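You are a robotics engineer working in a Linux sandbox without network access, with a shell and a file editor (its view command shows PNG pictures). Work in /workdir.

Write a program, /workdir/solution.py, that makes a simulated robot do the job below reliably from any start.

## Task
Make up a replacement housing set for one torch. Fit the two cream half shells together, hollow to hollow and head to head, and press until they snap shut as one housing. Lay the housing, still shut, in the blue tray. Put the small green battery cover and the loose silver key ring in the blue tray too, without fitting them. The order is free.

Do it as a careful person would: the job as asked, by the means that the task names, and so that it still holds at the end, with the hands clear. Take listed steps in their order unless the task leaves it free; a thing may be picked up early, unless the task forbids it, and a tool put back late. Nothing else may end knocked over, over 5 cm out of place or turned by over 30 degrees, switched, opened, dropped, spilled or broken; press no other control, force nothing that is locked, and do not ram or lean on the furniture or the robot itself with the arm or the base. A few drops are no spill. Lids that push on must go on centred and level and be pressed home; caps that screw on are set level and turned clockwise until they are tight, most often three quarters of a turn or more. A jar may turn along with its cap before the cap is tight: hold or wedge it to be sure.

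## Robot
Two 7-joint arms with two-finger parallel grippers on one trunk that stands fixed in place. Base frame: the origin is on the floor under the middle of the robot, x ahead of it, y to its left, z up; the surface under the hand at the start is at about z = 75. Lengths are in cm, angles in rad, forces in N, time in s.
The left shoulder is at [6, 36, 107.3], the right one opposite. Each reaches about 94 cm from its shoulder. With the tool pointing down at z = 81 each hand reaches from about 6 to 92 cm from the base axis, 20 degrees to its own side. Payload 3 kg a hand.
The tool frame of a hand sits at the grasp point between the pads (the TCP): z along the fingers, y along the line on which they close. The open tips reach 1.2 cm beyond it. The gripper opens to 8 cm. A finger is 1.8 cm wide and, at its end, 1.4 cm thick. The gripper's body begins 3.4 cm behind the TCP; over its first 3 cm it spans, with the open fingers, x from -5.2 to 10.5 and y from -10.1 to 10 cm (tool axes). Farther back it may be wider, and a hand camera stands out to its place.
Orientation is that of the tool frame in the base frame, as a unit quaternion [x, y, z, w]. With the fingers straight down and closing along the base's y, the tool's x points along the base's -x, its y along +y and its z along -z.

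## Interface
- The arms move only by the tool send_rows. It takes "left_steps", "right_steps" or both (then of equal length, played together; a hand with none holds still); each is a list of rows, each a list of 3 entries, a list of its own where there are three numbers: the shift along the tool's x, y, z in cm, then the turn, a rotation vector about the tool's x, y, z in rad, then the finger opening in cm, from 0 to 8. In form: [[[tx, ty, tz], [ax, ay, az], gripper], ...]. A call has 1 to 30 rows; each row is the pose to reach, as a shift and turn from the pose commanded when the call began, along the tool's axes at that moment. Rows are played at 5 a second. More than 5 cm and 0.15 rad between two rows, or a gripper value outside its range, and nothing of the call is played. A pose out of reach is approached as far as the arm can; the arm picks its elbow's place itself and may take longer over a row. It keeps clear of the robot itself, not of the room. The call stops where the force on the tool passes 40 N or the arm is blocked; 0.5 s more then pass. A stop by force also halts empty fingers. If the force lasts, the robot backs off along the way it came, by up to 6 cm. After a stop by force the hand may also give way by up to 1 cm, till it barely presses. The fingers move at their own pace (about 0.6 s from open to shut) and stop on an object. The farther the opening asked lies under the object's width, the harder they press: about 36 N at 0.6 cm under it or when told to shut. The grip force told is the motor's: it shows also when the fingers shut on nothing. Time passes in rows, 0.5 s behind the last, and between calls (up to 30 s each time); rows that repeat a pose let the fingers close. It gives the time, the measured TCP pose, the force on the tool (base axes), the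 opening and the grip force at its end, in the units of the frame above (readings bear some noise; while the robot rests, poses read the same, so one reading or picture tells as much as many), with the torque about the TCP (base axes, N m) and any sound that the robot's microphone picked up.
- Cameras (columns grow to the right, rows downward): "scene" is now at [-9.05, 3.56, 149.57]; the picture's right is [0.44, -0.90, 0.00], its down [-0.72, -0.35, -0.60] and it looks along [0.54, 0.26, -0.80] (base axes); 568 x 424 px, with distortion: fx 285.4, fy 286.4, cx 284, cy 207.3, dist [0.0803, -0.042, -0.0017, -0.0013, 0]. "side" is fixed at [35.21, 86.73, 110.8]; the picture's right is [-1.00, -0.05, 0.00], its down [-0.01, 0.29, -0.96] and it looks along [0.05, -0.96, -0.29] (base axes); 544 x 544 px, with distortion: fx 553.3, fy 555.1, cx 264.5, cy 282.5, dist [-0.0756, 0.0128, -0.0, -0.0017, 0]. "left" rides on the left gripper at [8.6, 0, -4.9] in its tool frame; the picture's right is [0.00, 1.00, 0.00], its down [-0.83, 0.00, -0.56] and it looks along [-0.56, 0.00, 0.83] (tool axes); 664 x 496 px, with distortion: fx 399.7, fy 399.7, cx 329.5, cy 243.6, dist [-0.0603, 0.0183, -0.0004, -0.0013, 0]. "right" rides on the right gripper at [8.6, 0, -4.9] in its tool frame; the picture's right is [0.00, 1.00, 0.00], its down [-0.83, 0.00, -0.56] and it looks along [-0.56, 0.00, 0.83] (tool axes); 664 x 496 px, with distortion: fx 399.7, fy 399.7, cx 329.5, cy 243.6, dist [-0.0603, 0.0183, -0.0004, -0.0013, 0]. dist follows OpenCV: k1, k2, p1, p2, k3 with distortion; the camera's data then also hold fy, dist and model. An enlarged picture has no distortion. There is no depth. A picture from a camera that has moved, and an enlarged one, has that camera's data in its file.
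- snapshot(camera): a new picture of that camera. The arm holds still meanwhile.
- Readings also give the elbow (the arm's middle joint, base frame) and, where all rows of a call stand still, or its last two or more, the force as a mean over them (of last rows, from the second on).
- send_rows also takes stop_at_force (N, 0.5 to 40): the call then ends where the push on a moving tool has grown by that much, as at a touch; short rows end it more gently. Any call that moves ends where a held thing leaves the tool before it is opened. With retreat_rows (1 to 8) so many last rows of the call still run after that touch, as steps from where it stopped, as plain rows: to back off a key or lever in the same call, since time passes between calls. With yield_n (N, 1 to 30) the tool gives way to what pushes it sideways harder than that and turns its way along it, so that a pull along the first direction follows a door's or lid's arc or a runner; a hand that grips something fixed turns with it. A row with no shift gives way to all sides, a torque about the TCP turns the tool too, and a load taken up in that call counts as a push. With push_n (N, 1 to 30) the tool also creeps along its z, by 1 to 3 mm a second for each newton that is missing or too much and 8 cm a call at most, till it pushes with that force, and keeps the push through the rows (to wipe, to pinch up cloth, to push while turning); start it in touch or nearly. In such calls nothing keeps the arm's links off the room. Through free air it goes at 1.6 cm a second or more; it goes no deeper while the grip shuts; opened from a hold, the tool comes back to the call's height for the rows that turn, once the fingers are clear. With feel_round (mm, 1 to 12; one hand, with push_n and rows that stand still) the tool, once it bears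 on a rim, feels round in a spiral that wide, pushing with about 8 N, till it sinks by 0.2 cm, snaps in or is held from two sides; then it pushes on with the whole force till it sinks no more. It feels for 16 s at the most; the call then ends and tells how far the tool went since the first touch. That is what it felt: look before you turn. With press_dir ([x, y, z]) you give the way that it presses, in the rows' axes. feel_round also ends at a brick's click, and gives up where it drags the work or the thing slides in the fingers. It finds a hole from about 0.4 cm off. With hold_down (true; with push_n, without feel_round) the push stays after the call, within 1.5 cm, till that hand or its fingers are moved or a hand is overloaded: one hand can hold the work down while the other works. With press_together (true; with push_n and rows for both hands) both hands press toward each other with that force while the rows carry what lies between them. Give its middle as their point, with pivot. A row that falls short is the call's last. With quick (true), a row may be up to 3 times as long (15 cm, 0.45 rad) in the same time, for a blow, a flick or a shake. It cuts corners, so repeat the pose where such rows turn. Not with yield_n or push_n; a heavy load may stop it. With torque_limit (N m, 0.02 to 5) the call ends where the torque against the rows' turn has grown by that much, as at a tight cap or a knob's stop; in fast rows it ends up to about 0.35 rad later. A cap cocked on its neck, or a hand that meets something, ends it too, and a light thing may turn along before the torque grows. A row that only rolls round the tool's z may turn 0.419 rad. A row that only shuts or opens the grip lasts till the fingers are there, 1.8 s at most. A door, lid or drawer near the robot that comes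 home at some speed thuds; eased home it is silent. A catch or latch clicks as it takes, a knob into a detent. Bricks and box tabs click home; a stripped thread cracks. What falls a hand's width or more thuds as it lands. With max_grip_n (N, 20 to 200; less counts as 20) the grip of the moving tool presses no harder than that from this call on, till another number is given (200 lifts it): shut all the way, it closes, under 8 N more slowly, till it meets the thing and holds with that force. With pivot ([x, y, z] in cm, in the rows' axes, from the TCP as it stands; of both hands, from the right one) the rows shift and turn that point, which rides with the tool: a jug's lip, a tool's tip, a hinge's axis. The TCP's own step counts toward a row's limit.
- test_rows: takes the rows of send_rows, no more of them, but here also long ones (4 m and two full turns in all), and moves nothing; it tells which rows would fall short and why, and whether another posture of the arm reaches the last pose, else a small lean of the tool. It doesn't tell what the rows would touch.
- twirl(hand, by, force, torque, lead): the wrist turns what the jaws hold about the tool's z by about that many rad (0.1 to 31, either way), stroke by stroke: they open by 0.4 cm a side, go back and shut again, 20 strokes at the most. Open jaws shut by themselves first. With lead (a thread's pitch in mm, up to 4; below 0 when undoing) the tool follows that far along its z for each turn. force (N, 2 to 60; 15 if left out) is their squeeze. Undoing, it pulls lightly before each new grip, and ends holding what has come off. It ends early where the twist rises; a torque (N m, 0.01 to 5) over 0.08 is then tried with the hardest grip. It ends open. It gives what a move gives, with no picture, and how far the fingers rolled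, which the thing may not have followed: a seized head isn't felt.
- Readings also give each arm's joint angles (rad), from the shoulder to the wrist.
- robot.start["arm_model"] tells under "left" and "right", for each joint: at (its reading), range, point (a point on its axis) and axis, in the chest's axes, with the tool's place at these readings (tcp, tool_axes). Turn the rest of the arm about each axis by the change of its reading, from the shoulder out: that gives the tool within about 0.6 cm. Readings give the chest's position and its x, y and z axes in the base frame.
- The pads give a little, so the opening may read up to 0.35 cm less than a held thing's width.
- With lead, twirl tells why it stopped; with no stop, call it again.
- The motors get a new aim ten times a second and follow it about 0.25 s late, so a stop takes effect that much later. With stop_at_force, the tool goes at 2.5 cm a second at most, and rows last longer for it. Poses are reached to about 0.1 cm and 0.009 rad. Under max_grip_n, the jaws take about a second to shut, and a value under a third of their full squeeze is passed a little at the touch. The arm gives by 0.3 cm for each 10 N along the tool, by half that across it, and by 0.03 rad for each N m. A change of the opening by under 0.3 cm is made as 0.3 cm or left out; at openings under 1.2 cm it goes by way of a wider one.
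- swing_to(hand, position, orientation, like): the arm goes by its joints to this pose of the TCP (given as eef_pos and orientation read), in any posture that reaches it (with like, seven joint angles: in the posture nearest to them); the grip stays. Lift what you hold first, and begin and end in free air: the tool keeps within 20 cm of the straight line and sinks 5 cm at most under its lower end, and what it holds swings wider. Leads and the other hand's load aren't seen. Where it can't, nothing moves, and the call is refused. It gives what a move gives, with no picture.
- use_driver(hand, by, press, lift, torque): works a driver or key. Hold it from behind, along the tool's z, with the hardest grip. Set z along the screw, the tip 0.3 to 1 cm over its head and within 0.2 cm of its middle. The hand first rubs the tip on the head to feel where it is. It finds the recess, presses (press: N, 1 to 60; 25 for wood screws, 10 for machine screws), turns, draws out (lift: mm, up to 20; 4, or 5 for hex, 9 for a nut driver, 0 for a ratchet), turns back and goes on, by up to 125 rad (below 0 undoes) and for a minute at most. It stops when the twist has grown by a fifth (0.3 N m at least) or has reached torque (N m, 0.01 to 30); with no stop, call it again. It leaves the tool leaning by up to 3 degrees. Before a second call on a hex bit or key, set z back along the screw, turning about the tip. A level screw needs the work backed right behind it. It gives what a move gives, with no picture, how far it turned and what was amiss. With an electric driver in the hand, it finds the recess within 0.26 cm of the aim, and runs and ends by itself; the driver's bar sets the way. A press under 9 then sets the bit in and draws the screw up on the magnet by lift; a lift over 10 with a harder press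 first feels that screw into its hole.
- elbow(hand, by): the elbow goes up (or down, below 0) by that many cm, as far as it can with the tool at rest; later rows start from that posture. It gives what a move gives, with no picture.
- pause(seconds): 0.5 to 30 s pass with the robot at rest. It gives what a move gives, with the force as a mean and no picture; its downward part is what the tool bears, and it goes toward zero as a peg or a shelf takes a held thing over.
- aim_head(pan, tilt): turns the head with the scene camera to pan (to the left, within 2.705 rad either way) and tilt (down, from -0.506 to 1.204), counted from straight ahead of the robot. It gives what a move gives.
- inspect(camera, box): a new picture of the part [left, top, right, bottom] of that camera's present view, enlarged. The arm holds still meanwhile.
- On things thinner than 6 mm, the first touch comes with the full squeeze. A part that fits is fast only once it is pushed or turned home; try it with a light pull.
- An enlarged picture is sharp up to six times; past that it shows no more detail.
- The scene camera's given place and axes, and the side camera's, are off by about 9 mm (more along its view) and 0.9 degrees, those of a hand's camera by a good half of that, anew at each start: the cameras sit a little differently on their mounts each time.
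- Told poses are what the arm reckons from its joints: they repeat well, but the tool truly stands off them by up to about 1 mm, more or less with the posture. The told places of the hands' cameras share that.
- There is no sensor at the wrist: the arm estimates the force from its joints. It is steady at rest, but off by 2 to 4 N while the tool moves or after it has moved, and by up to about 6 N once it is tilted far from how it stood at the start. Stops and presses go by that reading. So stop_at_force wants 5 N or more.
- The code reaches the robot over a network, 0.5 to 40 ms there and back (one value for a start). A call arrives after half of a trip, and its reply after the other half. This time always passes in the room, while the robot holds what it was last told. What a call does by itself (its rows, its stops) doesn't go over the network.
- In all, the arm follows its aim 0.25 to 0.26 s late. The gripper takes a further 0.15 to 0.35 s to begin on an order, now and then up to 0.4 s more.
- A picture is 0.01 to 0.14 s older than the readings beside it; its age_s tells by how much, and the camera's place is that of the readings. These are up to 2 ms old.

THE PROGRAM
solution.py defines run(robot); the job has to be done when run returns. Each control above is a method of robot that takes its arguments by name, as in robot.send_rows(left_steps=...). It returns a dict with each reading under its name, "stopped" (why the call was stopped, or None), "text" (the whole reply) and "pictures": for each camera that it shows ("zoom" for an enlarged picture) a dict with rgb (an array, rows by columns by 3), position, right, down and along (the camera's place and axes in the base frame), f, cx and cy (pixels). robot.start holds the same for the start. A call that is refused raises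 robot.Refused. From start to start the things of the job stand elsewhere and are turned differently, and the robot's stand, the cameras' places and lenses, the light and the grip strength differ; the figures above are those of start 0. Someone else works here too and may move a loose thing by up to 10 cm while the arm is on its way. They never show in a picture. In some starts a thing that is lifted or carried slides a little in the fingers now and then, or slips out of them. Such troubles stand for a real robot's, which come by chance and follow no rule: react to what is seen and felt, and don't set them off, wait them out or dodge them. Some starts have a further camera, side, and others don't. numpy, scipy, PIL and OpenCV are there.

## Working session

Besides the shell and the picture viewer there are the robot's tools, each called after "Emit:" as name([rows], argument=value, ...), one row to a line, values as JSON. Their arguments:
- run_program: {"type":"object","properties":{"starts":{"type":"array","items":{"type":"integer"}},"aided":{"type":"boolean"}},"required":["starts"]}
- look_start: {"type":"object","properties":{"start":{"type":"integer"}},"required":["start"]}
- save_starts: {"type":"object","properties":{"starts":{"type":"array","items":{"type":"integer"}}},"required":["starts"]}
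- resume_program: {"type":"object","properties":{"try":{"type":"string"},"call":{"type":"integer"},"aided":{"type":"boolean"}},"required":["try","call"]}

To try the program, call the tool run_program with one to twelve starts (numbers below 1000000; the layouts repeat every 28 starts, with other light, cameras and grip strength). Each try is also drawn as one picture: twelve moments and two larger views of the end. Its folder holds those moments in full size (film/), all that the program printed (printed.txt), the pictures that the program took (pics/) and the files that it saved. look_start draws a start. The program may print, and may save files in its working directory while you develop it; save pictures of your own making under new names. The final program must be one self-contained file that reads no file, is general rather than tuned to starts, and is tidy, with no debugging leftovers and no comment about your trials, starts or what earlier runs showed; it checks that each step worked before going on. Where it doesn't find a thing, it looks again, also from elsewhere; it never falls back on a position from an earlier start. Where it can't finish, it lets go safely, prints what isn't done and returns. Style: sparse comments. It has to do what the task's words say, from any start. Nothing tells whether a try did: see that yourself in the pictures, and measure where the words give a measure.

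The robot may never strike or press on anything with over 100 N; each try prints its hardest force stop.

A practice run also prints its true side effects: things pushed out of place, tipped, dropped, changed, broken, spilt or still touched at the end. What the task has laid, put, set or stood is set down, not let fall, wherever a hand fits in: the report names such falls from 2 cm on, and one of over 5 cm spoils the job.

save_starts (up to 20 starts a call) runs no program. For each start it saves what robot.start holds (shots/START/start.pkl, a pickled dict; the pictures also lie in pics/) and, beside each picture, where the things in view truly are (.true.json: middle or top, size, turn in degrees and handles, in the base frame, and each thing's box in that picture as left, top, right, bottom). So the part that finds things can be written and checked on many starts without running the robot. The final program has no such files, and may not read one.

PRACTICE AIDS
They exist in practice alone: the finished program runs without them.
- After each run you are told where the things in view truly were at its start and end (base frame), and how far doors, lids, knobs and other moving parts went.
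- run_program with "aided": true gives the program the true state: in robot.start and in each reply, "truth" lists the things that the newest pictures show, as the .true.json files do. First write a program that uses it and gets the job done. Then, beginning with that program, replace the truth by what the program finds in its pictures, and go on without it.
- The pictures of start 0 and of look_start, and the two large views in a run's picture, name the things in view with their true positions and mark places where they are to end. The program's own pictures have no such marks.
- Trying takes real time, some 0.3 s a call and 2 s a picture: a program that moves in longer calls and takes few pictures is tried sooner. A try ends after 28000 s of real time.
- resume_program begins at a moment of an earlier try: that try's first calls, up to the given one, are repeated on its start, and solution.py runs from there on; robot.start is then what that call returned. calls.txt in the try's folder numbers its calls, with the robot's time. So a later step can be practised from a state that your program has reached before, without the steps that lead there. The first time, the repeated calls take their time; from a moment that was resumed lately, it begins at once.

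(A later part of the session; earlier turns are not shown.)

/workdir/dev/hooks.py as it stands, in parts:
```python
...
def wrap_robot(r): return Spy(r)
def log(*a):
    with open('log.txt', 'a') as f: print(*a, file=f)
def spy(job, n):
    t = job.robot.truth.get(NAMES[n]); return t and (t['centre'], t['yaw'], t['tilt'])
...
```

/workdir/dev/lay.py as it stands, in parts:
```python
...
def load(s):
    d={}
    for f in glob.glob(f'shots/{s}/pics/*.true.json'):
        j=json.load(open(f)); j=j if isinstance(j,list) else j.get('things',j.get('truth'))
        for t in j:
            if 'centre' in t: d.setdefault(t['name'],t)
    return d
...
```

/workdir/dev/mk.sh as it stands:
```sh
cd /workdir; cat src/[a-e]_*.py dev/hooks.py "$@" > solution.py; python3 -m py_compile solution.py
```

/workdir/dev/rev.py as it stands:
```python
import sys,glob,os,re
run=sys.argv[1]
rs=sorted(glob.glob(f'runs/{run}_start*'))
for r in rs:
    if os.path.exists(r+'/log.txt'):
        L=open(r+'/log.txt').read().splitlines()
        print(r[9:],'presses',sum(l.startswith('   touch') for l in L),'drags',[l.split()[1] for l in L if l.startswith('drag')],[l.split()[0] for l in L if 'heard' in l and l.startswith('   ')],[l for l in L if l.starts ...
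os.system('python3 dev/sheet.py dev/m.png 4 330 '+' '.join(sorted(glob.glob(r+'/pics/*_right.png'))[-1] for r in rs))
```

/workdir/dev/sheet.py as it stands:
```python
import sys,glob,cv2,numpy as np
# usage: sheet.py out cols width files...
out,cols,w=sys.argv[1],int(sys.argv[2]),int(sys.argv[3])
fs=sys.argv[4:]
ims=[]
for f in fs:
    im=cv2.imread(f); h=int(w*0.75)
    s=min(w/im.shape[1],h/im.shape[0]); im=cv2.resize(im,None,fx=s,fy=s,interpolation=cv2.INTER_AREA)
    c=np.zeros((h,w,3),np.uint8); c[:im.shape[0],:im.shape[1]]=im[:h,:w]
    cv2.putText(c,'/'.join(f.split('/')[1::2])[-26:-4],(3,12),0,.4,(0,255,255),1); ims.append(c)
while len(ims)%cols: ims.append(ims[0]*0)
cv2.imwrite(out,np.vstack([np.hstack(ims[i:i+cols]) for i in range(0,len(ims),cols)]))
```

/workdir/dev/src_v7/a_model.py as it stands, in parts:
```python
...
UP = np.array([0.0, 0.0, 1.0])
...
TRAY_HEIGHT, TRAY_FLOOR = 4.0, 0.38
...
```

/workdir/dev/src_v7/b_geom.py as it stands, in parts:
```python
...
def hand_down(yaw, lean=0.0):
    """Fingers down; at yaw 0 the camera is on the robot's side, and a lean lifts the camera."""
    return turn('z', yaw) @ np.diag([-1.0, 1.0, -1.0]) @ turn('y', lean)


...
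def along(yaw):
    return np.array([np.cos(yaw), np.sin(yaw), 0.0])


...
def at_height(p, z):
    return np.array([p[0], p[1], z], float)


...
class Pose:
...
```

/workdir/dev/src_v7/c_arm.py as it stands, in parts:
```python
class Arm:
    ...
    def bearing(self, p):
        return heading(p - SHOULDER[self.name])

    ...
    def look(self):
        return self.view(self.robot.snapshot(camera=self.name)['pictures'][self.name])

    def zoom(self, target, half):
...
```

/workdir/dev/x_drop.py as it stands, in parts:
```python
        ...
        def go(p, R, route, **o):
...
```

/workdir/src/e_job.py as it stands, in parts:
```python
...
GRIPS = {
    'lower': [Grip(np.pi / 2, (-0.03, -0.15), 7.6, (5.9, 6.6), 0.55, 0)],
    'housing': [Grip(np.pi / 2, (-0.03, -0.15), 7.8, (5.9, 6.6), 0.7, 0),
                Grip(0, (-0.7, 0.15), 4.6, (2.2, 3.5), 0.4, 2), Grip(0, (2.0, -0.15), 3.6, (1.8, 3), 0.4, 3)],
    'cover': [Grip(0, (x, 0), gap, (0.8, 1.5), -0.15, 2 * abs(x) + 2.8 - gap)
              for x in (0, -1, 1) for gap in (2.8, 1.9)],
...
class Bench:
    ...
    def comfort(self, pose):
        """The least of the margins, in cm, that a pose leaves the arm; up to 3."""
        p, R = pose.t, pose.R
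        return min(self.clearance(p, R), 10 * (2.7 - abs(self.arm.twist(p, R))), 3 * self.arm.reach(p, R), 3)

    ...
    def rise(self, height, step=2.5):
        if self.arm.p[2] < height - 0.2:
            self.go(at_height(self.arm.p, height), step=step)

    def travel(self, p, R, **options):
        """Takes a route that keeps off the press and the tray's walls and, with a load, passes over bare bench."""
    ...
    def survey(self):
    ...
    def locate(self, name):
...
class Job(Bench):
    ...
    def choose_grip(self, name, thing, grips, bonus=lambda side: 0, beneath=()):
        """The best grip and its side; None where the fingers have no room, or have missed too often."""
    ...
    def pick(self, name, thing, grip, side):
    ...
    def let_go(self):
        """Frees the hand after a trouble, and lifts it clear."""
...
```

Emit:
run_program(starts=[294,283,273,274,279,284,287,291])

```text
start 294: the program ran to its end; ended at 483 s after 273 calls; force stops 0; side effects: key ring was dropped, not set down; key ring was let fall 5 cm into its place; picture: runs/075_start294/film.png
truly, at the start (base frame, cm): lower shell middle [34.1, -11.4, 75.7], turned 44.0 degrees; blue parts tray top [36.9, 16.0, 75.3], turned -3.0 degrees; battery cover middle [62.9, 2.9, 75.2], turned 141.0 degrees; blue parts tray middle [36.9, 16.0, 77.0], turned -3.0 degrees; key ring middle [61.2, -4.8, 75.1], turned -114.0 degrees; press lever middle [68.9, 31.2, 100.2], turned to -0.0 degrees (shut 0.0, open 100.0); press ram middle [74.0, 27.0, 91.0], slid to -0.0 (shut 0.0, open 5.2); screw jar middle [61.0, 46.0, 78.0], turned 90.0 degrees; torch button middle [68.0, 41.3, 76.4], slid to -0.0 (shut 0.0, open 0.1); torch middle [69.0, 42.0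, 76.2], turned 159.0 degrees; steel parts dish middle [45.0, 52.0, 76.7], turned 90.0 degrees; tester power slider middle [85.3, 44.9, 81.7], slid to 0.0 (shut 0.0, open 1.0); kitchen scale middle [71.0, 59.0, 75.9], turned 90.0 degrees; light tester middle [91.0, 42.0, 78.1], turned 90.0 degrees; light module middle [73.4, -16.1, 75.7], turned -131.0 degrees; light module middle [73.1, -21.9, 75.5], turned -96.0 degrees
truly, at the end (base frame, cm): lower shell middle [37.2, 21.5, 76.1], turned -2.0 degrees; blue parts tray top [36.9, 16.1, 75.3], turned -3.0 degrees; battery cover middle [36.0, 13.2, 75.6], turned 177.0 degrees; blue parts tray middle [36.9, 16.1, 77.0], turned -3.0 degrees; key ring middle [43.4, 14.8, 76.6], turned -77.0 degrees; mating upper half middle [37.2, 21.9, 77.2], turned -2.0 degrees; press lever middle [68.9, 31.2, 100.2], turned to -0.0 degrees (shut 0.0, open 100.0); steel parts dish middle [45.0, 52.0, 76.7], turned 90.0 degrees; press ram middle [74.0, 27.0, 91.0], slid to -0.0 (shut 0.0, open 5.2); screw jar middle [61.0, 46.0, 78.0], turned 90.0 degrees; pliers middle [44.9, 63.8, 75.8], turned -180.0 degrees; torch button middle [68.0, 41.3, 76.4], slid to -0.0 (shut 0.0, open 0.1); torch middle [69.0, 42.0, 76.2], turned 159.0 degrees
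truly, parts that move: press lever turns from 0 (shut) to 100 (open) degrees: -0 at the start, -0 to -0 on the way, -0 at the end; press ram slides from 0 (shut) to 52 (open) mm: -0 at the start, -0 to -0 on the way, -0 at the end; torch button slides from 0 (shut) to 1 (open) mm: -0 at the start, -0 to -0 on the way, -0 at the end; tester power slider slides from 0 (shut) to 10 (open) mm: 0 at the start, 0 to 0 on the way, 0 at the end; module switch slides from 0 (shut) to 0 (open) mm: -0 at the start, -0 to -0 on the way, -0 at the end; tuck box lid turns from 0 (shut) to 150 (open) degrees: -0 at the start, -0 to -0 on the way, -0 at the end
Trying again: forced drop
Trying again: the ring is not to be found
Trying again: the ring is not to be found
Trying again: the ring is not to be found
Trying again: the ring is not to be found
Not done: the ring is not seen in the tray.

start 283: the program ran to its end; ended at 200 s after 116 calls; force stops 0; side effects: none; picture: runs/075_start283/film.png
truly, at the start (base frame, cm): lower shell middle [48.8, -24.6, 75.7], turned 133.0 degrees; blue parts tray top [43.7, 8.8, 75.3], turned -159.0 degrees; battery cover middle [64.1, -7.2, 75.2], turned -121.0 degrees; blue parts tray middle [43.7, 8.8, 77.0], turned -159.0 degrees; key ring middle [69.2, -8.4, 75.1], turned 42.0 degrees; press lever middle [73.9, 26.2, 100.2], turned to -0.0 degrees (shut 0.0, open 100.0); press ram middle [79.0, 22.0, 91.0], slid to -0.0 (shut 0.0, open 5.2); torch button middle [73.0, 36.3, 76.4], slid to -0.0 (shut 0.0, open 0.1); torch middle [74.0, 37.0, 76.2], turned 159.0 degrees; mating upper half middle [57.8, -3.0, 75.7], turned 90.0 degrees; screw jar middle [66.0, 41.0, 78.0], turned 90.0 degrees; tester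 power slider middle [90.3, 39.9, 81.7], slid to 0.0 (shut 0.0, open 1.0); light tester middle [96.0, 37.0, 78.1], turned 90.0 degrees; red reject tray middle [101.0, 22.0, 76.7], turned 90.0 degrees; steel parts dish middle [50.0, 47.0, 76.7], turned 90.0 degrees; light module middle [78.1, -26.9, 75.5], turned -96.0 degrees
truly, at the end (base frame, cm): lower shell middle [42.0, 12.7, 76.1], turned -159.0 degrees; blue parts tray top [43.5, 8.5, 75.3], turned -159.0 degrees; battery cover middle [48.0, 9.3, 75.6], turned -159.0 degrees; blue parts tray middle [43.5, 8.5, 77.0], turned -159.0 degrees; key ring middle [45.0, 5.9, 75.5], turned 165.0 degrees; mating upper half middle [42.2, 12.3, 77.2], turned -159.0 degrees; press lever middle [73.9, 26.2, 100.2], turned to -0.0 degrees (shut 0.0, open 100.0); press ram middle [79.0, 22.0, 91.0], slid to -0.0 (shut 0.0, open 5.2); steel parts dish middle [50.0, 47.0, 76.7], turned 90.0 degrees; screw jar middle [66.0, 41.0, 78.0], turned 90.0 degrees; pliers middle [49.9, 58.8, 75.8], turned -180.0 degrees; torch button middle [73.0, 36.3, 76.4], slid to -0.0 (shut 0.0, open 0.1); torch middle [74.0, 37.0, 76.2], turned 159.0 degrees
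truly, parts that move: press lever turns from 0 (shut) to 100 (open) degrees: -0 at the start, -0 to -0 on the way, -0 at the end; press ram slides from 0 (shut) to 52 (open) mm: -0 at the start, -0 to -0 on the way, -0 at the end; torch button slides from 0 (shut) to 1 (open) mm: -0 at the start, -0 to -0 on the way, -0 at the end; tester power slider slides from 0 (shut) to 10 (open) mm: 0 at the start, 0 to 0 on the way, 0 at the end; module switch slides from 0 (shut) to 0 (open) mm: -0 at the start, -0 to -0 on the way, -0 at the end
Trying again: forced drop

start 273: the program ran to its end; ended at 446 s after 252 calls; force stops 0; side effects: key ring was dropped, not set down; key ring was let fall 5 cm into its place; picture: runs/075_start273/film.png
truly, at the start (base frame, cm): lower shell middle [45.7, -32.7, 75.7], turned 57.0 degrees; blue parts tray top [52.6, 8.9, 75.3], turned 94.0 degrees; battery cover middle [61.3, -9.0, 75.2], turned -59.0 degrees; blue parts tray middle [52.6, 8.9, 77.0], turned 94.0 degrees; key ring middle [64.4, -23.1, 75.1], turned 141.0 degrees; press lever middle [68.9, 21.2, 100.2], turned to -0.0 degrees (shut 0.0, open 100.0); press ram middle [74.0, 17.0, 91.0], slid to -0.0 (shut 0.0, open 5.2); mating upper half middle [52.8, -8.0, 75.7], turned 90.0 degrees; torch button middle [68.0, 31.3, 76.4], slid to -0.0 (shut 0.0, open 0.1); light module middle [73.1, -31.9, 75.5], turned -96.0 degrees; light module middle [73.4, -26.1, 75.7], turned -131.0 degrees; torch middle [69.0, 32.0, 76.2], turned 159.0 degrees; screw jar middle [61.0, 36.0, 78.0], turned 90.0 degrees; light module middle [76.6, -27.7, 75.7], turned -106.0 degrees; light module middle [77.3, -30.5, 75.7], turned 59.0 degrees; light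 module middle [77.0, -35.9, 75.5], turned -80.0 degrees
truly, at the end (base frame, cm): lower shell middle [50.7, 12.5, 76.1], turned 4.0 degrees; blue parts tray top [52.6, 8.9, 75.3], turned 94.0 degrees; battery cover middle [48.8, 5.7, 75.6], turned 93.0 degrees; blue parts tray middle [52.6, 8.9, 77.0], turned 94.0 degrees; key ring middle [55.8, 2.7, 76.6], turned -169.0 degrees; mating upper half middle [50.7, 12.9, 77.2], turned 4.0 degrees; press lever middle [68.9, 21.2, 100.2], turned to -0.0 degrees (shut 0.0, open 100.0); press ram middle [74.0, 17.0, 91.0], slid to -0.0 (shut 0.0, open 5.2); torch button middle [68.0, 31.3, 76.4], slid to -0.0 (shut 0.0, open 0.1); screw jar middle [61.0, 36.0, 78.0], turned 90.0 degrees; torch middle [69.0, 32.0, 76.2], turned 159.0 degrees; steel parts dish middle [45.0, 42.0, 76.7], turned 90.0 degrees; pliers middle [44.9, 53.8, 75.8], turned -180.0 degrees; light module middle [73.4, -26.1, 75.7], turned -131.0 degrees
truly, parts that move: press lever turns from 0 (shut) to 100 (open) degrees: -0 at the start, -0 to -0 on the way, -0 at the end; press ram slides from 0 (shut) to 52 (open) mm: -0 at the start, -0 to -0 on the way, -0 at the end; torch button slides from 0 (shut) to 1 (open) mm: -0 at the start, -0 to -0 on the way, -0 at the end; tester power slider slides from 0 (shut) to 10 (open) mm: 0 at the start, 0 to 0 on the way, 0 at the end; module switch slides from 0 (shut) to 0 (open) mm: -0 at the start, -0 to -0 on the way, -0 at the end
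Trying again: forced drop
Trying again: the ring is not to be found
Trying again: the ring is not to be found
Trying again: the ring is not to be found
Trying again: the ring is not to be found
Not done: the ring is not seen in the tray.

start 274: the program ran to its end; ended at 219 s after 128 calls; force stops 0; side effects: none; picture: runs/075_start274/film.png
truly, at the start (base frame, cm): lower shell middle [40.5, 3.0, 75.7], turned -179.0 degrees; blue parts tray top [48.9, 28.1, 75.3], turned -129.0 degrees; battery cover middle [61.0, -10.5, 75.2], turned -91.0 degrees; blue parts tray middle [48.9, 28.1, 77.0], turned -129.0 degrees; key ring middle [58.4, -22.2, 75.1], turned 166.0 degrees; press lever middle [68.9, 31.2, 100.2], turned to -0.0 degrees (shut 0.0, open 100.0); press ram middle [74.0, 27.0, 91.0], slid to -0.0 (shut 0.0, open 5.2); light module middle [73.1, -21.9, 75.5], turned -96.0 degrees; light module middle [73.4, -16.1, 75.7], turned -131.0 degrees; light module middle [77.3, -20.5, 75.7], turned 59.0 degrees; light module middle [76.6, -17.7, 75.7], turned -106.0 degrees; light module middle [77.0, -25.9, 75.5], turned -80.0 degrees; torch middle [72.8, -40.2, 76.2], turned 64.0 degrees; mating upper half middle [52.8, 2.0, 75.7], turned 90.0 degrees; light module middle [81.5, -22.5, 75.7], turned -95.0 degrees; light module middle [81.3, -18.7, 75.7], turned -144.0 degrees
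truly, at the end (base frame, cm): lower shell middle [45.3, 31.1, 76.1], turned -129.0 degrees; blue parts tray top [48.9, 28.2, 75.3], turned -129.0 degrees; battery cover middle [50.7, 22.9, 75.6], turned -39.0 degrees; blue parts tray middle [48.9, 28.2, 77.0], turned -129.0 degrees; key ring middle [47.7, 25.2, 75.5], turned 60.0 degrees; mating upper half middle [45.7, 30.9, 77.2], turned -129.0 degrees; press lever middle [68.9, 31.2, 100.2], turned to -0.0 degrees (shut 0.0, open 100.0); press ram middle [74.0, 27.0, 91.0], slid to -0.0 (shut 0.0, open 5.2); screw jar middle [61.0, 46.0, 78.0], turned 90.0 degrees; torch button middle [68.0, 41.3, 76.4], slid to -0.0 (shut 0.0, open 0.1); steel parts dish middle [45.0, 52.0, 76.7], turned 90.0 degrees; torch middle [69.0, 42.0, 76.2], turned 159.0 degrees; pliers middle [44.9, 63.8, 75.8], turned -180.0 degrees; kitchen scale middle [71.0, 59.0, 75.9], turned 90.0 degrees; light tester middle [91.0, 42.0, 78.1], turned 90.0 degrees
truly, parts that move: press lever turns from 0 (shut) to 100 (open) degrees: -0 at the start, -0 to -0 on the way, -0 at the end; press ram slides from 0 (shut) to 52 (open) mm: -0 at the start, -0 to -0 on the way, -0 at the end; torch button slides from 0 (shut) to 1 (open) mm: -0 at the start, -0 to -0 on the way, -0 at the end; module switch slides from 0 (shut) to 0 (open) mm: -0 at the start, -0 to -0 on the way, -0 at the end
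Trying again: forced drop

start 279: the program ran to its end; ended at 265 s after 152 calls; force stops 0; side effects: key ring was dropped, not set down; key ring was let fall 5 cm into its place; picture: runs/075_start279/film.png
truly, at the start (base frame, cm): lower shell middle [34.1, -19.3, 75.7], turned -72.0 degrees; blue parts tray top [51.7, 25.1, 75.3], turned 7.0 degrees; battery cover middle [64.0, -1.9, 75.2], turned 43.0 degrees; blue parts tray middle [51.7, 25.1, 77.0], turned 7.0 degrees; key ring middle [57.9, -28.6, 75.1], turned -125.0 degrees; press lever middle [68.9, 31.2, 100.2], turned to -0.0 degrees (shut 0.0, open 100.0); press ram middle [74.0, 27.0, 91.0], slid to -0.0 (shut 0.0, open 5.2); light module middle [73.1, -21.9, 75.5], turned -96.0 degrees; light module middle [73.4, -16.1, 75.7], turned -131.0 degrees; light module middle [76.6, -17.7, 75.7], turned -106.0 degrees; light module middle [77.3, -20.5, 75.7], turned 59.0 degrees; light module middle [77.0, -25.9, 75.5], turned -80.0 degrees; mating upper half middle [52.8, 2.0, 75.7], turned 90.0 degrees; light module middle [81.3, -18.7, 75.7], turned -144.0 degrees; light module middle [81.5, -22.5, 75.7], turned -95.0 degrees; torch middle [72.8, -40.2, 76.2], turned 64.0 degrees
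truly, at the end (base frame, cm): lower shell middle [49.5, 26.9, 76.1], turned -83.0 degrees; blue parts tray top [51.7, 25.5, 75.3], turned 7.0 degrees; battery cover middle [54.1, 23.5, 75.6], turned 6.0 degrees; blue parts tray middle [51.7, 25.5, 77.0], turned 7.0 degrees; key ring middle [50.5, 20.0, 75.5], turned 136.0 degrees; mating upper half middle [49.9, 27.0, 77.2], turned -83.0 degrees; press lever middle [68.9, 31.2, 100.2], turned to -0.0 degrees (shut 0.0, open 100.0); press ram middle [74.0, 27.0, 91.0], slid to -0.0 (shut 0.0, open 5.2); screw jar middle [61.0, 46.0, 78.0], turned 90.0 degrees; torch button middle [68.0, 41.3, 76.4], slid to -0.0 (shut 0.0, open 0.1); torch middle [69.0, 42.0, 76.2], turned 159.0 degrees; steel parts dish middle [45.0, 52.0, 76.7], turned 90.0 degrees; tester power slider middle [85.3, 44.9, 81.7], slid to 0.0 (shut 0.0, open 1.0); light tester middle [91.0, 42.0, 78.1], turned 90.0 degrees; pliers middle [44.9, 63.8, 75.8], turned -180.0 degrees; kitchen scale middle [71.0, 59.0, 75.9], turned 90.0 degrees
truly, parts that move: press lever turns from 0 (shut) to 100 (open) degrees: -0 at the start, -0 to -0 on the way, -0 at the end; press ram slides from 0 (shut) to 52 (open) mm: -0 at the start, -0 to -0 on the way, -0 at the end; torch button slides from 0 (shut) to 1 (open) mm: -0 at the start, -0 to -0 on the way, -0 at the end; tester power slider slides from 0 (shut) to 10 (open) mm: 0 at the start, 0 to 0 on the way, 0 at the end; module switch slides from 0 (shut) to 0 (open) mm: -0 at the start, -0 to -0 on the way, -0 at the end
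Trying again: the lower is not seen where it lay
Trying again: forced drop

start 284: the program ran to its end; ended at 275 s after 169 calls; force stops 1, the hardest at 42 N; side effects: key ring was let fall 5 cm into its place; picture: runs/075_start284/film.png
truly, at the start (base frame, cm): lower shell middle [32.5, -0.9, 75.7], turned -61.0 degrees; blue parts tray top [43.8, 13.5, 75.3], turned 98.0 degrees; battery cover middle [55.6, -13.2, 75.2], turned -49.0 degrees; blue parts tray middle [43.8, 13.5, 77.0], turned 98.0 degrees; key ring middle [54.3, -26.3, 75.1], turned -47.0 degrees; press lever middle [63.9, 26.2, 100.2], turned to -0.0 degrees (shut 0.0, open 100.0); press ram middle [69.0, 22.0, 91.0], slid to -0.0 (shut 0.0, open 5.2); mating upper half middle [47.8, -3.0, 75.7], turned 90.0 degrees; light module middle [68.4, -21.1, 75.7], turned -131.0 degrees; light module middle [68.1, -26.9, 75.5], turned -96.0 degrees; light module middle [71.6, -22.7, 75.7], turned -106.0 degrees; torch button middle [63.0, 36.3, 76.4], slid to -0.0 (shut 0.0, open 0.1); light module middle [72.3, -25.5, 75.7], turned 59.0 degrees; screw jar middle [56.0, 41.0, 78.0], turned 90.0 degrees; torch middle [64.0, 37.0, 76.2], turned 159.0 degrees; light module middle [72.0, -30.9, 75.5], turned -80.0 degrees
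truly, at the end (base frame, cm): lower shell middle [41.3, 16.5, 76.1], turned 8.0 degrees; blue parts tray top [43.9, 13.6, 75.3], turned 98.0 degrees; battery cover middle [41.3, 10.3, 75.6], turned -83.0 degrees; blue parts tray middle [43.9, 13.6, 77.0], turned 98.0 degrees; key ring middle [48.2, 10.9, 75.5], turned 25.0 degrees; mating upper half middle [41.3, 17.0, 77.2], turned 8.0 degrees; press lever middle [63.9, 26.2, 100.2], turned to -0.0 degrees (shut 0.0, open 100.0); press ram middle [69.0, 22.0, 91.0], slid to -0.0 (shut 0.0, open 5.2); screw jar middle [56.0, 41.0, 78.0], turned 90.0 degrees; torch button middle [63.0, 36.3, 76.4], slid to -0.0 (shut 0.0, open 0.1); torch middle [64.0, 37.0, 76.2], turned 159.0 degrees; steel parts dish middle [40.0, 47.0, 76.7], turned 90.0 degrees; pliers middle [39.9, 58.8, 75.8], turned -180.0 degrees; light module middle [68.4, -21.1, 75.7], turned -131.0 degrees
truly, parts that move: press lever turns from 0 (shut) to 100 (open) degrees: -0 at the start, -0 to -0 on the way, -0 at the end; press ram slides from 0 (shut) to 52 (open) mm: -0 at the start, -0 to -0 on the way, -0 at the end; torch button slides from 0 (shut) to 1 (open) mm: -0 at the start, -0 to -0 on the way, -0 at the end; module switch slides from 0 (shut) to 0 (open) mm: -0 at the start, -0 to -0 on the way, -0 at the end
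Trying again: forced drop

start 287: the program ran to its end; ended at 438 s after 256 calls; force stops 0; side effects: key ring was let fall 5 cm into its place; picture: runs/075_start287/film.png
truly, at the start (base frame, cm): lower shell middle [47.9, -10.9, 75.7], turned 13.0 degrees; blue parts tray top [47.0, 16.1, 75.3], turned 135.0 degrees; battery cover middle [69.2, -9.3, 75.2], turned -138.0 degrees; blue parts tray middle [47.0, 16.1, 77.0], turned 135.0 degrees; key ring middle [68.1, -22.5, 75.1], turned -165.0 degrees; press lever middle [73.9, 21.2, 100.2], turned to -0.0 degrees (shut 0.0, open 100.0); press ram middle [79.0, 17.0, 91.0], slid to -0.0 (shut 0.0, open 5.2); screw jar middle [66.0, 36.0, 78.0], turned 90.0 degrees; steel parts dish middle [50.0, 42.0, 76.7], turned 90.0 degrees; torch button middle [73.0, 31.3, 76.4], slid to -0.0 (shut 0.0, open 0.1); torch middle [74.0, 32.0, 76.2], turned 159.0 degrees; mating upper half middle [57.8, -8.0, 75.7], turned 90.0 degrees; light module middle [78.4, -26.1, 75.7], turned -131.0 degrees; light module middle [78.1, -31.9, 75.5], turned -96.0 degrees; pliers middle [49.9, 53.8, 75.8], turned -180.0 degrees; light module middle [81.6, -27.7, 75.7], turned -106.0 degrees
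truly, at the end (base frame, cm): lower shell middle [46.1, 20.1, 76.1], turned 45.0 degrees; blue parts tray top [47.1, 16.2, 75.3], turned 135.0 degrees; battery cover middle [50.5, 15.7, 75.6], turned -46.0 degrees; blue parts tray middle [47.1, 16.2, 77.0], turned 135.0 degrees; key ring middle [48.8, 8.4, 76.6], turned -134.0 degrees; mating upper half middle [45.8, 20.4, 77.2], turned 45.0 degrees; press lever middle [73.9, 21.2, 100.2], turned to -0.0 degrees (shut 0.0, open 100.0); steel parts dish middle [50.0, 42.0, 76.7], turned 90.0 degrees; screw jar middle [66.0, 36.0, 78.0], turned 90.0 degrees; press ram middle [79.0, 17.0, 91.0], slid to -0.0 (shut 0.0, open 5.2); torch button middle [73.0, 31.3, 76.4], slid to -0.0 (shut 0.0, open 0.1); torch middle [74.0, 32.0, 76.2], turned 159.0 degrees; pliers middle [49.9, 53.8, 75.8], turned -180.0 degrees
truly, parts that move: press lever turns from 0 (shut) to 100 (open) degrees: -0 at the start, -0 to -0 on the way, -0 at the end; press ram slides from 0 (shut) to 52 (open) mm: -0 at the start, -0 to -0 on the way, -0 at the end; torch button slides from 0 (shut) to 1 (open) mm: -0 at the start, -0 to -0 on the way, -0 at the end; module switch slides from 0 (shut) to 0 (open) mm: -0 at the start, -0 to -0 on the way, -0 at the end; tester power slider slides from 0 (shut) to 10 (open) mm: 0 at the start, 0 to 0 on the way, 0 at the end
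Trying again: forced drop
Trying again: the ring is not to be found
Trying again: the ring is not to be found
Trying again: the ring is not to be found
Trying again: the ring is not to be found
Not done: the ring is not seen in the tray.

start 291: the program ran to its end; ended at 264 s after 151 calls; force stops 0; side effects: none; picture: runs/075_start291/film.png
truly, at the start (base frame, cm): lower shell middle [57.5, -16.6, 75.7], turned -40.0 degrees; blue parts tray top [52.6, 13.2, 75.3], turned 46.0 degrees; battery cover middle [64.8, -6.8, 75.2], turned -77.0 degrees; blue parts tray middle [52.6, 13.2, 77.0], turned 46.0 degrees; key ring middle [71.1, -11.1, 75.1], turned 139.0 degrees; press lever middle [73.9, 21.2, 100.2], turned to -0.0 degrees (shut 0.0, open 100.0); light module middle [78.1, -32.0, 75.5], turned -96.0 degrees; light module middle [78.4, -26.1, 75.7], turned -131.0 degrees; steel parts dish middle [50.0, 42.0, 76.7], turned 90.0 degrees; light module middle [81.6, -27.7, 75.7], turned -106.0 degrees; light module middle [82.3, -30.5, 75.7], turned 59.0 degrees; screw jar middle [66.0, 36.0, 78.0], turned 90.0 degrees; light module middle [82.0, -35.9, 75.5], turned -80.0 degrees; mating upper half middle [57.8, -8.0, 75.7], turned 90.0 degrees; press ram middle [79.0, 17.0, 91.0], slid to -0.0 (shut 0.0, open 5.2); light module middle [86.3, -28.7, 75.7], turned -144.0 degrees
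truly, at the end (base frame, cm): lower shell middle [49.0, 17.0, 76.1], turned 47.0 degrees; blue parts tray top [52.7, 13.4, 75.3], turned 47.0 degrees; battery cover middle [50.9, 9.9, 75.6], turned -134.0 degrees; blue parts tray middle [52.7, 13.4, 77.0], turned 47.0 degrees; key ring middle [55.0, 11.3, 75.5], turned -62.0 degrees; mating upper half middle [48.6, 17.2, 77.2], turned 47.0 degrees; press lever middle [73.9, 21.2, 100.2], turned to -0.0 degrees (shut 0.0, open 100.0); press ram middle [79.0, 17.0, 91.0], slid to -0.0 (shut 0.0, open 5.2); screw jar middle [66.0, 36.0, 78.0], turned 90.0 degrees; torch button middle [73.0, 31.2, 76.4], slid to -0.0 (shut 0.0, open 0.1); torch middle [74.0, 32.0, 76.2], turned 159.0 degrees; steel parts dish middle [50.0, 42.0, 76.7], turned 90.0 degrees; pliers middle [49.9, 53.8, 75.8], turned 180.0 degrees; tester power slider middle [90.3, 34.9, 81.7], slid to 0.0 (shut 0.0, open 1.0); light tester middle [96.0, 32.0, 78.1], turned 90.0 degrees
truly, parts that move: press lever turns from 0 (shut) to 100 (open) degrees: -0 at the start, -0 to -0 on the way, -0 at the end; press ram slides from 0 (shut) to 52 (open) mm: -0 at the start, -0 to -0 on the way, -0 at the end; torch button slides from 0 (shut) to 1 (open) mm: -0 at the start, -0 to -0 on the way, -0 at the end; tester power slider slides from 0 (shut) to 10 (open) mm: 0 at the start, 0 to 0 on the way, 0 at the end
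Trying again: forced drop
Trying again: the fingers did not reach the bench beside the ring
```

```bash
cd /workdir && for s in 279 284 291 283 274; do echo "== $s"; sed -n '/FORCED/,$p' runs/075_start$s/log.txt | cut -c1-170; done; for s in 294 273 287; do grep FORCED runs/075_start$s/log.txt; done; python3 dev/rev.py 075 >/dev/null
```

```text
== 279
FORCED [-1.947 -7.431  8.263] None
TROUBLE forced drop 108 [50.77 17.51 83.3 ]
marks [48.432 20.475 75.015] 0
tray seen [51.796 25.099 75.026] [6.8 0.  0. ] None
pick ring [48.432 20.475 75.015] [20.  0.  0.] 0.75 0 None
 touch [-0.012  0.015  0.035] [-0.9  2.2  2.8]
 grip [0.018 0.025 0.025] [-1.4  1.5  5. ] 2.47 123
tray [51.796 25.099 75.026] [-2. -5. -0.] 2.0 None
 down 0.35 [-0.1  2.3  2.1] 2.47
pick cover [64.095 -1.898 75.015] [-137.6    0.     0. ] 0.0 1 None
 touch [-0.005  0.008  0.015] [-2.3  1.6  3.2]
 grip [-0.005  0.008  0.005] [-3.1  0.6  4.6] 1.12 141
tray [51.796 25.099 75.026] [ 2. -2.  0.] 1.1 None
 down 0.02 [-1.5  2.1  1.3] 1.12
tray seen [51.776 25.516 75.033] [6.8 0.  0. ] None
check housing [(array([49.6, 26.9, 76.5]), np.float32(0.74))]
check cover [(array([54.2, 23.6, 75. ]), np.float64(0.78))]
check ring [(array([50.4, 20. , 75. ]), np.float64(1.0))]
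== 284
FORCED [-5.479 -2.537  8.185] None
TROUBLE forced drop 125 [46.9   8.37 83.19]
marks [44.194 11.221 74.981] 0
tray seen [43.727 13.446 74.99 ] [97.8 -0.  -0. ] None
pick ring [44.194 11.221 74.981] [0. 0. 0.] 1.5 1 None
 touch [-0.014 -0.021  0.029] [ 0.2 -1.2  1.3]
 grip [0.006 0.009 0.019] [ 0.4 -0.8  3.7] 2.47 138
tray [43.727 13.446 74.99 ] [-3. -4.  0.] 3.9 None
 down 0.0 [-0.3 -0.1  1.2] 2.47
pick cover [ 55.693 -13.462  74.981] [131.2   0.    0. ] 0.0 0 None
 touch [-0.003  0.012  0.019] [-0.6 -0.6  0.8]
 grip [0.037 0.002 0.019] [-0.5 -0.2  5.8] 1.1 158
tray [43.727 13.446 74.99 ] [-3.  3.  0.] 8.1 None
 down 0.0 [-0.7 -0.4  0.8] 1.1
tray seen [43.807 13.492 74.971] [97.8 -0.   0. ] None
check housing [(array([41.3, 16.5, 76.5]), np.float32(0.78))]
check ring [(array([48.2, 10.9, 75. ]), np.float64(0.96))]
check cover [(array([41.2, 10.2, 75. ]), np.float64(0.81))]
== 291
FORCED [-5.206 -5.421  7.989] None
TROUBLE forced drop 83 [53.18  5.47 82.97]
marks [55.202  5.103 75.063] 0
tray seen [52.621 13.198 75.087] [46.5 -0.   0. ] None
drag ring [55.202  5.103 75.063] [0.918 2.217 0.   ] 0.4 [0.153 0.37  0.   ] None
 on [0.004 0.098 0.297] [-0.9 -1.9  2.2]
marks [55.986  6.718 75.063] 0
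tray seen [52.684 13.418 75.093] [46.9 -0.   0. ] None
pick ring [55.986  6.718 75.063] [70.  0.  0.] 3.75 0 None
 touch [0.014 0.122 0.337] [ 0.  -1.6 -0.4]
TROUBLE the fingers did not reach the bench beside the ring 107 [56.    6.84 77.01]
marks [56.141  7.038 75.063] 0
tray seen [52.66  13.396 75.088] [46.7 -0.1  0. ] None
pick ring [56.141  7.038 75.063] [70.  0.  0.] 3.0 0 None
 touch [ 0.019  0.032 -0.033] [-1.5 -0.4  0.8]
 grip [ 0.039  0.052 -0.033] [-1.7 -1.1  2.9] 2.37 121
tray [52.66  13.396 75.088] [-0. -3.  0.] 3.5 None
 down 0.02 [-1.8  0.1  1.4] 2.37
pick cover [64.861 -7.032 75.063] [103.4   0.    0. ] 0.0 0 None
 touch [-0.001 -0.038 -0.033] [-1.1 -0.8  0.2]
 grip [ 0.039  0.002 -0.033] [-1.8 -1.4  5.3] 1.11 140
tray [52.66  13.396 75.088] [-4. -1.  0.] 9.2 None
 down 0.01 [ 0.1 -0.7  0.8] 1.11
tray seen [52.756 13.375 75.084] [46.7 -0.   0. ] None
check housing [(array([49.2, 17.4, 76.6]), np.float32(0.68))]
check cover [(array([50.9,  9.9, 75.1]), np.float64(0.77))]
check ring [(array([55.2, 11.4, 75.1]), np.float64(0.99))]
== 283
FORCED [-2.134 -7.465  8.246] None
TROUBLE forced drop 74 [44.47  1.   83.2 ]
marks [43.733  2.644 74.93 ] 0
tray seen [43.8    8.742 74.954] [21.2 -0.   0. ] None
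pick ring [43.733  2.644 74.93 ] [0. 0. 0.] 2.25 1 None
 touch [0.037 0.016 0.03 ] [-0.1  0.5  0.1]
 grip [0.067 0.046 0.02 ] [-0.4  0.6  2.8] 2.38 87
tray [43.8    8.742 74.954] [ 0. -3. -0.] 14.9 None
 down 0.69 [0.3 1.9 1.1] 2.38
pick cover [64.099 -7.473 74.93 ] [58.6  0.   0. ] 0.0 0 None
 touch [-0.039  0.023 -0.01 ] [-1.   0.3 -1.6]
 grip [-0.019  0.043 -0.01 ] [-2.4 -0.5  3.7] 1.13 105
tray [43.8    8.742 74.954] [ 4. -1.  0.] 14.2 None
 down 0.02 [ 0.4 -0.5 -0.5] 1.13
tray seen [43.593  8.419 74.948] [20.6 -0.   0. ] None
check cover [(array([48.2,  9.2, 74.9]), np.float64(0.78))]
check housing [(array([42.3, 12.6, 76.4]), np.float32(0.87))]
check ring [(array([45.2,  5.8, 74.9]), np.float64(1.0))]
== 274
FORCED [-20.222 -13.475   5.855] stopped in row 15 (right hand): the held thing left the tool; the commanded pose is now the measured one
TROUBLE forced drop 85 [46.55  3.97 80.82]
marks [46.896  4.32  74.965] 0
pick ring [46.987  4.356 74.965] [50.  0.  0.] 0.0 0 None
 touch [ 0.003 -0.026 -0.045] [0.4 1.6 0.4]
 grip [ 0.023 -0.006 -0.055] [0.  0.9 2.9] 2.38 99
tray [48.788 28.166 74.96 ] [-3. -1.  0.] 5.6 None
 down 0.09 [0.9 0.7 1.4] 2.38
pick cover [ 60.864 -10.655  74.965] [89.6  0.   0. ] 0.0 0 None
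 touch [ 0.016 -0.025 -0.025] [0.8 1.2 2.3]
 grip [ 0.026 -0.005 -0.035] [-0.2  0.4  7.3] 1.12 117
tray [48.788 28.166 74.96 ] [-3. -5. -0.] 3.8 None
 down 0.0 [0.1 1.4 1.6] 1.12
tray seen [48.814 28.229 74.95 ] [51.1  0.  -0. ] None
check cover [(array([50.6, 22.9, 75. ]), np.float64(0.77))]
check ring [(array([47.5, 25.3, 75. ]), np.float64(0.95))]
check housing [(array([45.1, 31.2, 76.5]), np.float32(0.67))]
FORCED [ 5.255 -1.817  8.08 ] None
FORCED [-5.342 -2.137  7.884] None
FORCED [-5.448  3.592  8.152] None
```

View /workdir/dev/m.png

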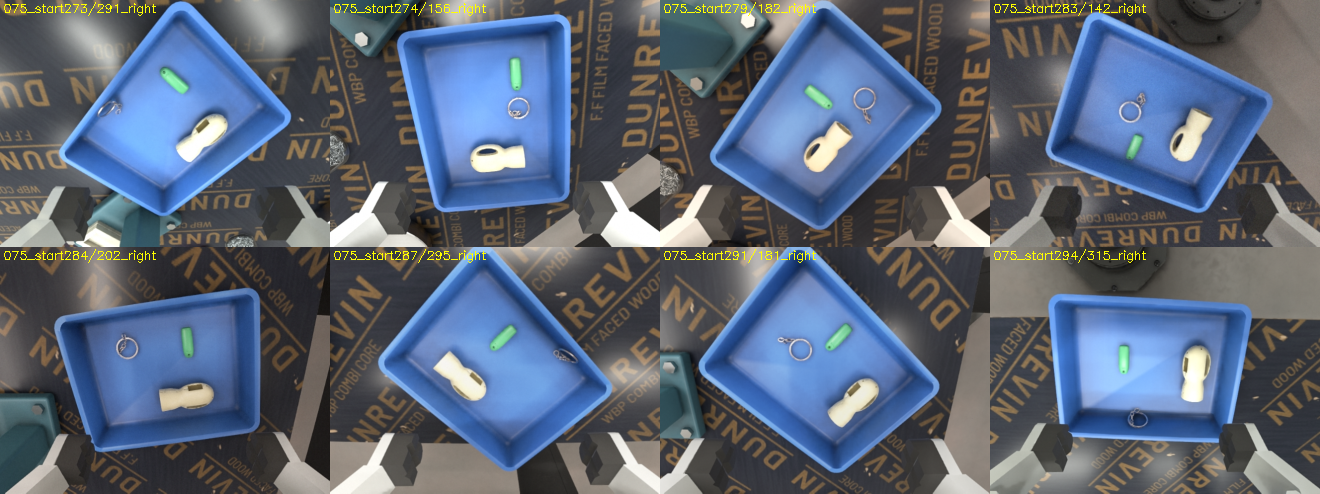

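```bash
cd /workdir && grep -n -i "chain\b\|CHAIN\|hop" dev/src_v*/e_job.py dev/final_v3.py | cut -c1-200; ls -la --time-style=full-iso dev/src_v*/e_job.py | cut -c30-; ls -d --time-style=full-iso -l runs/0[2-5]*/ | awk '{print $7, $9}' | awk -F'[ /_]' '!s[$3]++{print $1,$3}' | tr '\n' ';'; echo; grep -h "key ring" -A12 shots/0/pics/*scene.true.json | head -40
```

```text
dev/src_v2/e_job.py:20:CHAIN = 2.8
dev/src_v2/e_job.py:555:        chain = CHAIN if name == 'ring' and not self.in_tray(arm.p) else 0
dev/src_v2/e_job.py:556:        self.travel(at_height(goal.t, over), goal.R, step=2.0 if chain else 3.0, rest=3,
dev/src_v2/e_job.py:557:                    hop=lambda q: chain * np.clip(1.75 - self.off_rim(q) / 2, 0, 1))
dev/src_v3/e_job.py:21:CHAIN = 2.8
dev/src_v3/e_job.py:628:        chain = CHAIN if name == 'ring' and not self.in_tray(arm.p) else 0  # it would catch on the rim
dev/src_v3/e_job.py:629:        self.travel(at_height(goal.t, over), goal.R, step=2.0 if chain else 3.0, rest=3,
dev/src_v3/e_job.py:630:                    hop=lambda q: chain * np.clip(1.75 - self.off_rim(q) / 2, 0, 1))
dev/src_v4/e_job.py:22:CHAIN = 2.8
dev/src_v4/e_job.py:642:        chain = CHAIN if name == 'ring' and not self.in_tray(arm.p) else 0  # it would catch on the rim
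dev/src_v4/e_job.py:643:        self.travel(at_height(goal.t, over), goal.R, step=2.0 if chain else 3.0, rest=3,
dev/src_v4/e_job.py:644:                    hop=lambda q: chain * np.clip(1.75 - self.off_rim(q) / 2, 0, 1))
dev/src_v5/e_job.py:23:CHAIN = 2.8
dev/src_v5/e_job.py:663:        chain = CHAIN if name == 'ring' and not self.in_tray(arm.p) else 0  # it would catch on the rim
dev/src_v5/e_job.py:664:        self.travel(at_height(goal.t, over), goal.R, step=2.0 if chain else 3.0, rest=3,
dev/src_v5/e_job.py:665:                    hop=lambda q: chain * np.clip(1.75 - self.off_rim(q) / 2, 0, 1))
dev/src_v6/e_job.py:23:CHAIN = 2.8
dev/src_v6/e_job.py:665:        chain = CHAIN if name == 'ring' and not self.in_tray(arm.p) else 0  # it would catch on the rim
dev/src_v6/e_job.py:666:        self.travel(at_height(goal.t, over), goal.R, step=2.0 if chain else 3.0, rest=3,
dev/src_v6/e_job.py:667:                    hop=lambda q: chain * np.clip(1.75 - self.off_rim(q) / 2, 0, 1))
dev/src_v7/e_job.py:23:CHAIN = 2.8
dev/src_v7/e_job.py:689:        chain = CHAIN if name == 'ring' and not self.in_tray(arm.p) else 0  # it would catch on the rim
dev/src_v7/e_job.py:690:        self.travel(at_height(goal.t, over), goal.R, step=2.0 if chain else 3.0, rest=3,
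dev/src_v7/e_job.py:691:                    hop=lambda q: chain * np.clip(1.75 - self.off_rim(q) / 2, 0, 1))
dev/final_v3.py:304:    border = max(cv2.findContours(mask, cv2.RETR_EXTERNAL, cv2.CHAIN_APPROX_NONE)[0], key=len)[:, 0].astype(float)
dev/final_v3.py:464:    def move(self, p, R=None, step=4.0, rest=0, bow=0.0, hop=lambda q: 0, **options):
dev/final_v3.py:466:        path = [(q + hop(q) * UP, Q) for q, Q in self.path(p, R, step, bow)]
dev/final_v3.py:583:    """Silver rings, each with its y along the line on which its chain is least in the way."""
dev/final_v3.py:664:    patches = cv2.findContours(teal, cv2.RETR_EXTERNAL, cv2.CHAIN_APPROX_NONE)[0]
dev/final_v3.py:777:CHAIN = 2.8
dev/final_v3.py:1383:        chain = CHAIN if name == 'ring' and not self.in_tray(arm.p) else 0  # it would catch on the rim
dev/final_v3.py:1384:        self.travel(at_height(goal.t, over), goal.R, step=2.0 if chain else 3.0, rest=3,
dev/final_v3.py:1385:                    hop=lambda q: chain * np.clip(1.75 - self.off_rim(q) / 2, 0, 1))
9 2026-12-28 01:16:20.577654693 +0000 dev/src_v1/e_job.py
8 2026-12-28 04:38:37.649209327 +0000 dev/src_v2/e_job.py
5 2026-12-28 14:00:27.056288010 +0000 dev/src_v3/e_job.py
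7 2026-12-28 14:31:11.824748513 +0000 dev/src_v4/e_job.py
2 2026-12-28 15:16:40.793353204 +0000 dev/src_v5/e_job.py
1 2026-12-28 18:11:45.103854598 +0000 dev/src_v6/e_job.py
5 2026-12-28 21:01:49.740347075 +0000 dev/src_v7/e_job.py
00:56:53.070341653 020;01:28:56.562411955 023;02:26:00.378537093 024;02:30:08.410546159 025;02:45:21.230579521 026;02:59:16.438610048 027;03:28:17.758673691 028;03:58:38.838740250 029;04:21:17.026789891 030;04:56:43.114867598 031;05:30:22.838941417 032;05:48:34.482981316 033;06:34:46.975082648 034;07:01:17.443140779 035;07:18:32.391178605 036;11:17:53.763703502 037;11:31:50.419734081 038;11:44:20.003761477 039;12:35:28.967873646 040;13:12:19.631954444 041;13:32:33.055998793 042;13:47:53.932032451 043;13:51:51.996041152 044;13:53:36.012044953 045;13:54:50.228047666 046;13:57:28.356053445 047;14:03:29.208066634 048;14:15:26.448092849 049;14:39:57.784146625 050;14:57:57.032186071 051;15:16:03.564225782 052;15:35:33.944268559 053;16:16:14.216357749 054;16:19:50.876365668 055;16:21:46.164369881 056;16:23:31.992373749 057;16:26:46.288380851 058;16:31:42.432391674 059;
{"time_s": 0.0, "things": [{"name": "lower shell", "centre": [42.2, -9.7, 75.7], "size": [6.3, 3.2, 1.5], "yaw": 148.0, "tilt": 4, "foot_top_z": [74.7, 76.6], "box": [389, 243, 411, 259]}, {"name": "blue parts tray", "top": [37.8, 18.3, 75.3], "size": [13.2, 17.2], "yaw": -134.0}, {"name": "battery cover", "centre": [59.9, -0.7, 75.2], "size": [3.6, 1.3, 0.5], "yaw": -172.0, "tilt": 0, "foot_top_z": [75.0, 75.5], "box": [382, 195, 386, 204]}, {"name": "blue parts tray", "centre": [37.8, 18.3, 77.0], "size": [15.0, 19.0, 4.0], "yaw": -134.0, "tilt": 0, "foot_top_z": [75.0, 79.0], "box": [269, 194, 346, 254]}, {"name": "key ring", "centre": [55.2, -6.7, 75.1], "size": [2.6, 2.7, 0.3], "yaw":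 157.0, "tilt": 0, "foot_top_z": [75.0, 75.2], "box": [392, 213, 403, 220]}, {"name": "press lever", "centre": [63.9, 31.2, 100.2], "handles": [[62.4, 31.4, 109.0]], "moves": "turns", "axis": [0.0, 1.0, 0.0], "pivot": [65.4, 31.0, 92.0], "now": -0.0, "shut_open": [0.0, 100.0], "box": [303, 92, 309, 126]}, {"name": "press ram", "centre": [69.0, 27.0, 91.0], "moves": "slides", "axis": [0.0, 0.0, -1.0], "now": -0.0, "shut_open": [0.0, 5.2], "box": [319, 91, 330, 143]}, {"name": "screw jar", "centre": [56.0, 46.0, 78.0], "size": [5.4, 5.4, 6.0], "yaw": 90.0, "tilt": 0, "foot_top_z": [75.0, 81.0], "box": [247, 147, 264, 167]}, {"name": "torch button", "centre": [63.0, 41.2, 76.4], "handles": [[62.9, 41.1, 76.5]], "moves": "slides", "axis": [0.84, 0.51, -0.17], "now": -0.0, "shut_open": [0.0, 0.1]}, {"name": "torch", "centre": [64.0, 42.0, 76.2], "size": [6.3, 2.6, 3.2], "yaw": 159.0, "tilt": 101, "foot_top_z": [74.5, 77.9], "box": [267, 145, 282, 158]}, {"name": "tester power slider", "centre": [80.3, 44.9, 81.7], "handles": [[80.3, 44.9, 81.8]], "moves": "slides", "axis": [-1.0, 0.0, 0.0], "now": 0.0, "shut_open": [0.0, 1.0]}, {"name": "light module", "centre": [68.4, -16.1, 75.7], "size": [3.0, 1.6, 1.1], "yaw": -131.0, "tilt": 102, "foot_top_z": [74.8, 76.6], "box": [432, 191, 449, 210]}, {"name": "light module", "centre": [68.1, -22.0, 75.5], "size": [3.0, 1.6, 1.1], "yaw": -96.0, "tilt": 180, "foot_top_z": [75.0, 76.1], "box": [450, 199, 479, 212]}, {"name": "light tester", "centre": [86.0, 42.0, 78.1], "size": [9.0, 23.0, 6.2], "yaw": 90.0, "tilt": 0, "foot_top_z": [75.0, 81.2], "box": [277, 102, 317, 140]}, {"name": "mating upper half", "centre": [47.8, 2.0, 75.7], "size": [6.3, 3.2, 1.3], "yaw": 90.0, "tilt": 0, "foot_top_z": [75.0, 76.3], "box": [354, 215, 376, 229]},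 {"name": "light module", "centre": [71.6, -17.7, 75.7], "size": [3.0, 1.6, 1.1], "yaw": -106.0, "tilt": 6, "foot_top_z": [75.0, 76.4], "box": [437, 187, 464, 201]}]}
```

```bash
cd /workdir && cat > dev/x_cross.py <<'E'

def run(robot):
    job = Job(wrap_robot(robot)); arm = job.arm; rng = np.random.default_rng(1)
    job.survey()
    thing = job.locate('ring')
    job.pick('ring', thing, *job.choose_grip('ring', thing, GRIPS['ring']))
    tray = job.places['tray']
    over = job.top + job.load.hang + TRAY_HEIGHT + 0.6
    job.rise(over + 3, step=0.8)
    arm.zoom(arm.p - 2 * UP, 3)
    try:
        for hop in (0.7, 0.0):
            for k in range(12):
                a = arm.bearing(tray.t) + np.pi + rng.uniform(-0.7, 0.9)
                out, inn = tray.t + 15 * along(a), tray.t + 1 * along(a)
                R = hand_down(rng.uniform(0.3, 3.2))
                if min(job.comfort(Pose(R, at_height(q, over))) for q in (out, inn)) < 2: continue
                job.travel(at_height(out, over + 3), R, step=3.0)
                job.go(at_height(out, over + hop), R, step=2.0, rest=2)
                job.go(at_height(inn, over + hop), R, step=2.0, rest=3)
                v = arm.look()
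                log(hop, k, arm.gap, arm.force, spy(job, 'tray'), spy(job, 'ring'), arm.p)
                job.rise(over + 3)
    except Trouble as t:
        log('TROUBLE', t, arm.p)
    job.let_go()
E
sh dev/mk.sh dev/x_cross.py && echo ok
```

```text
ok
```

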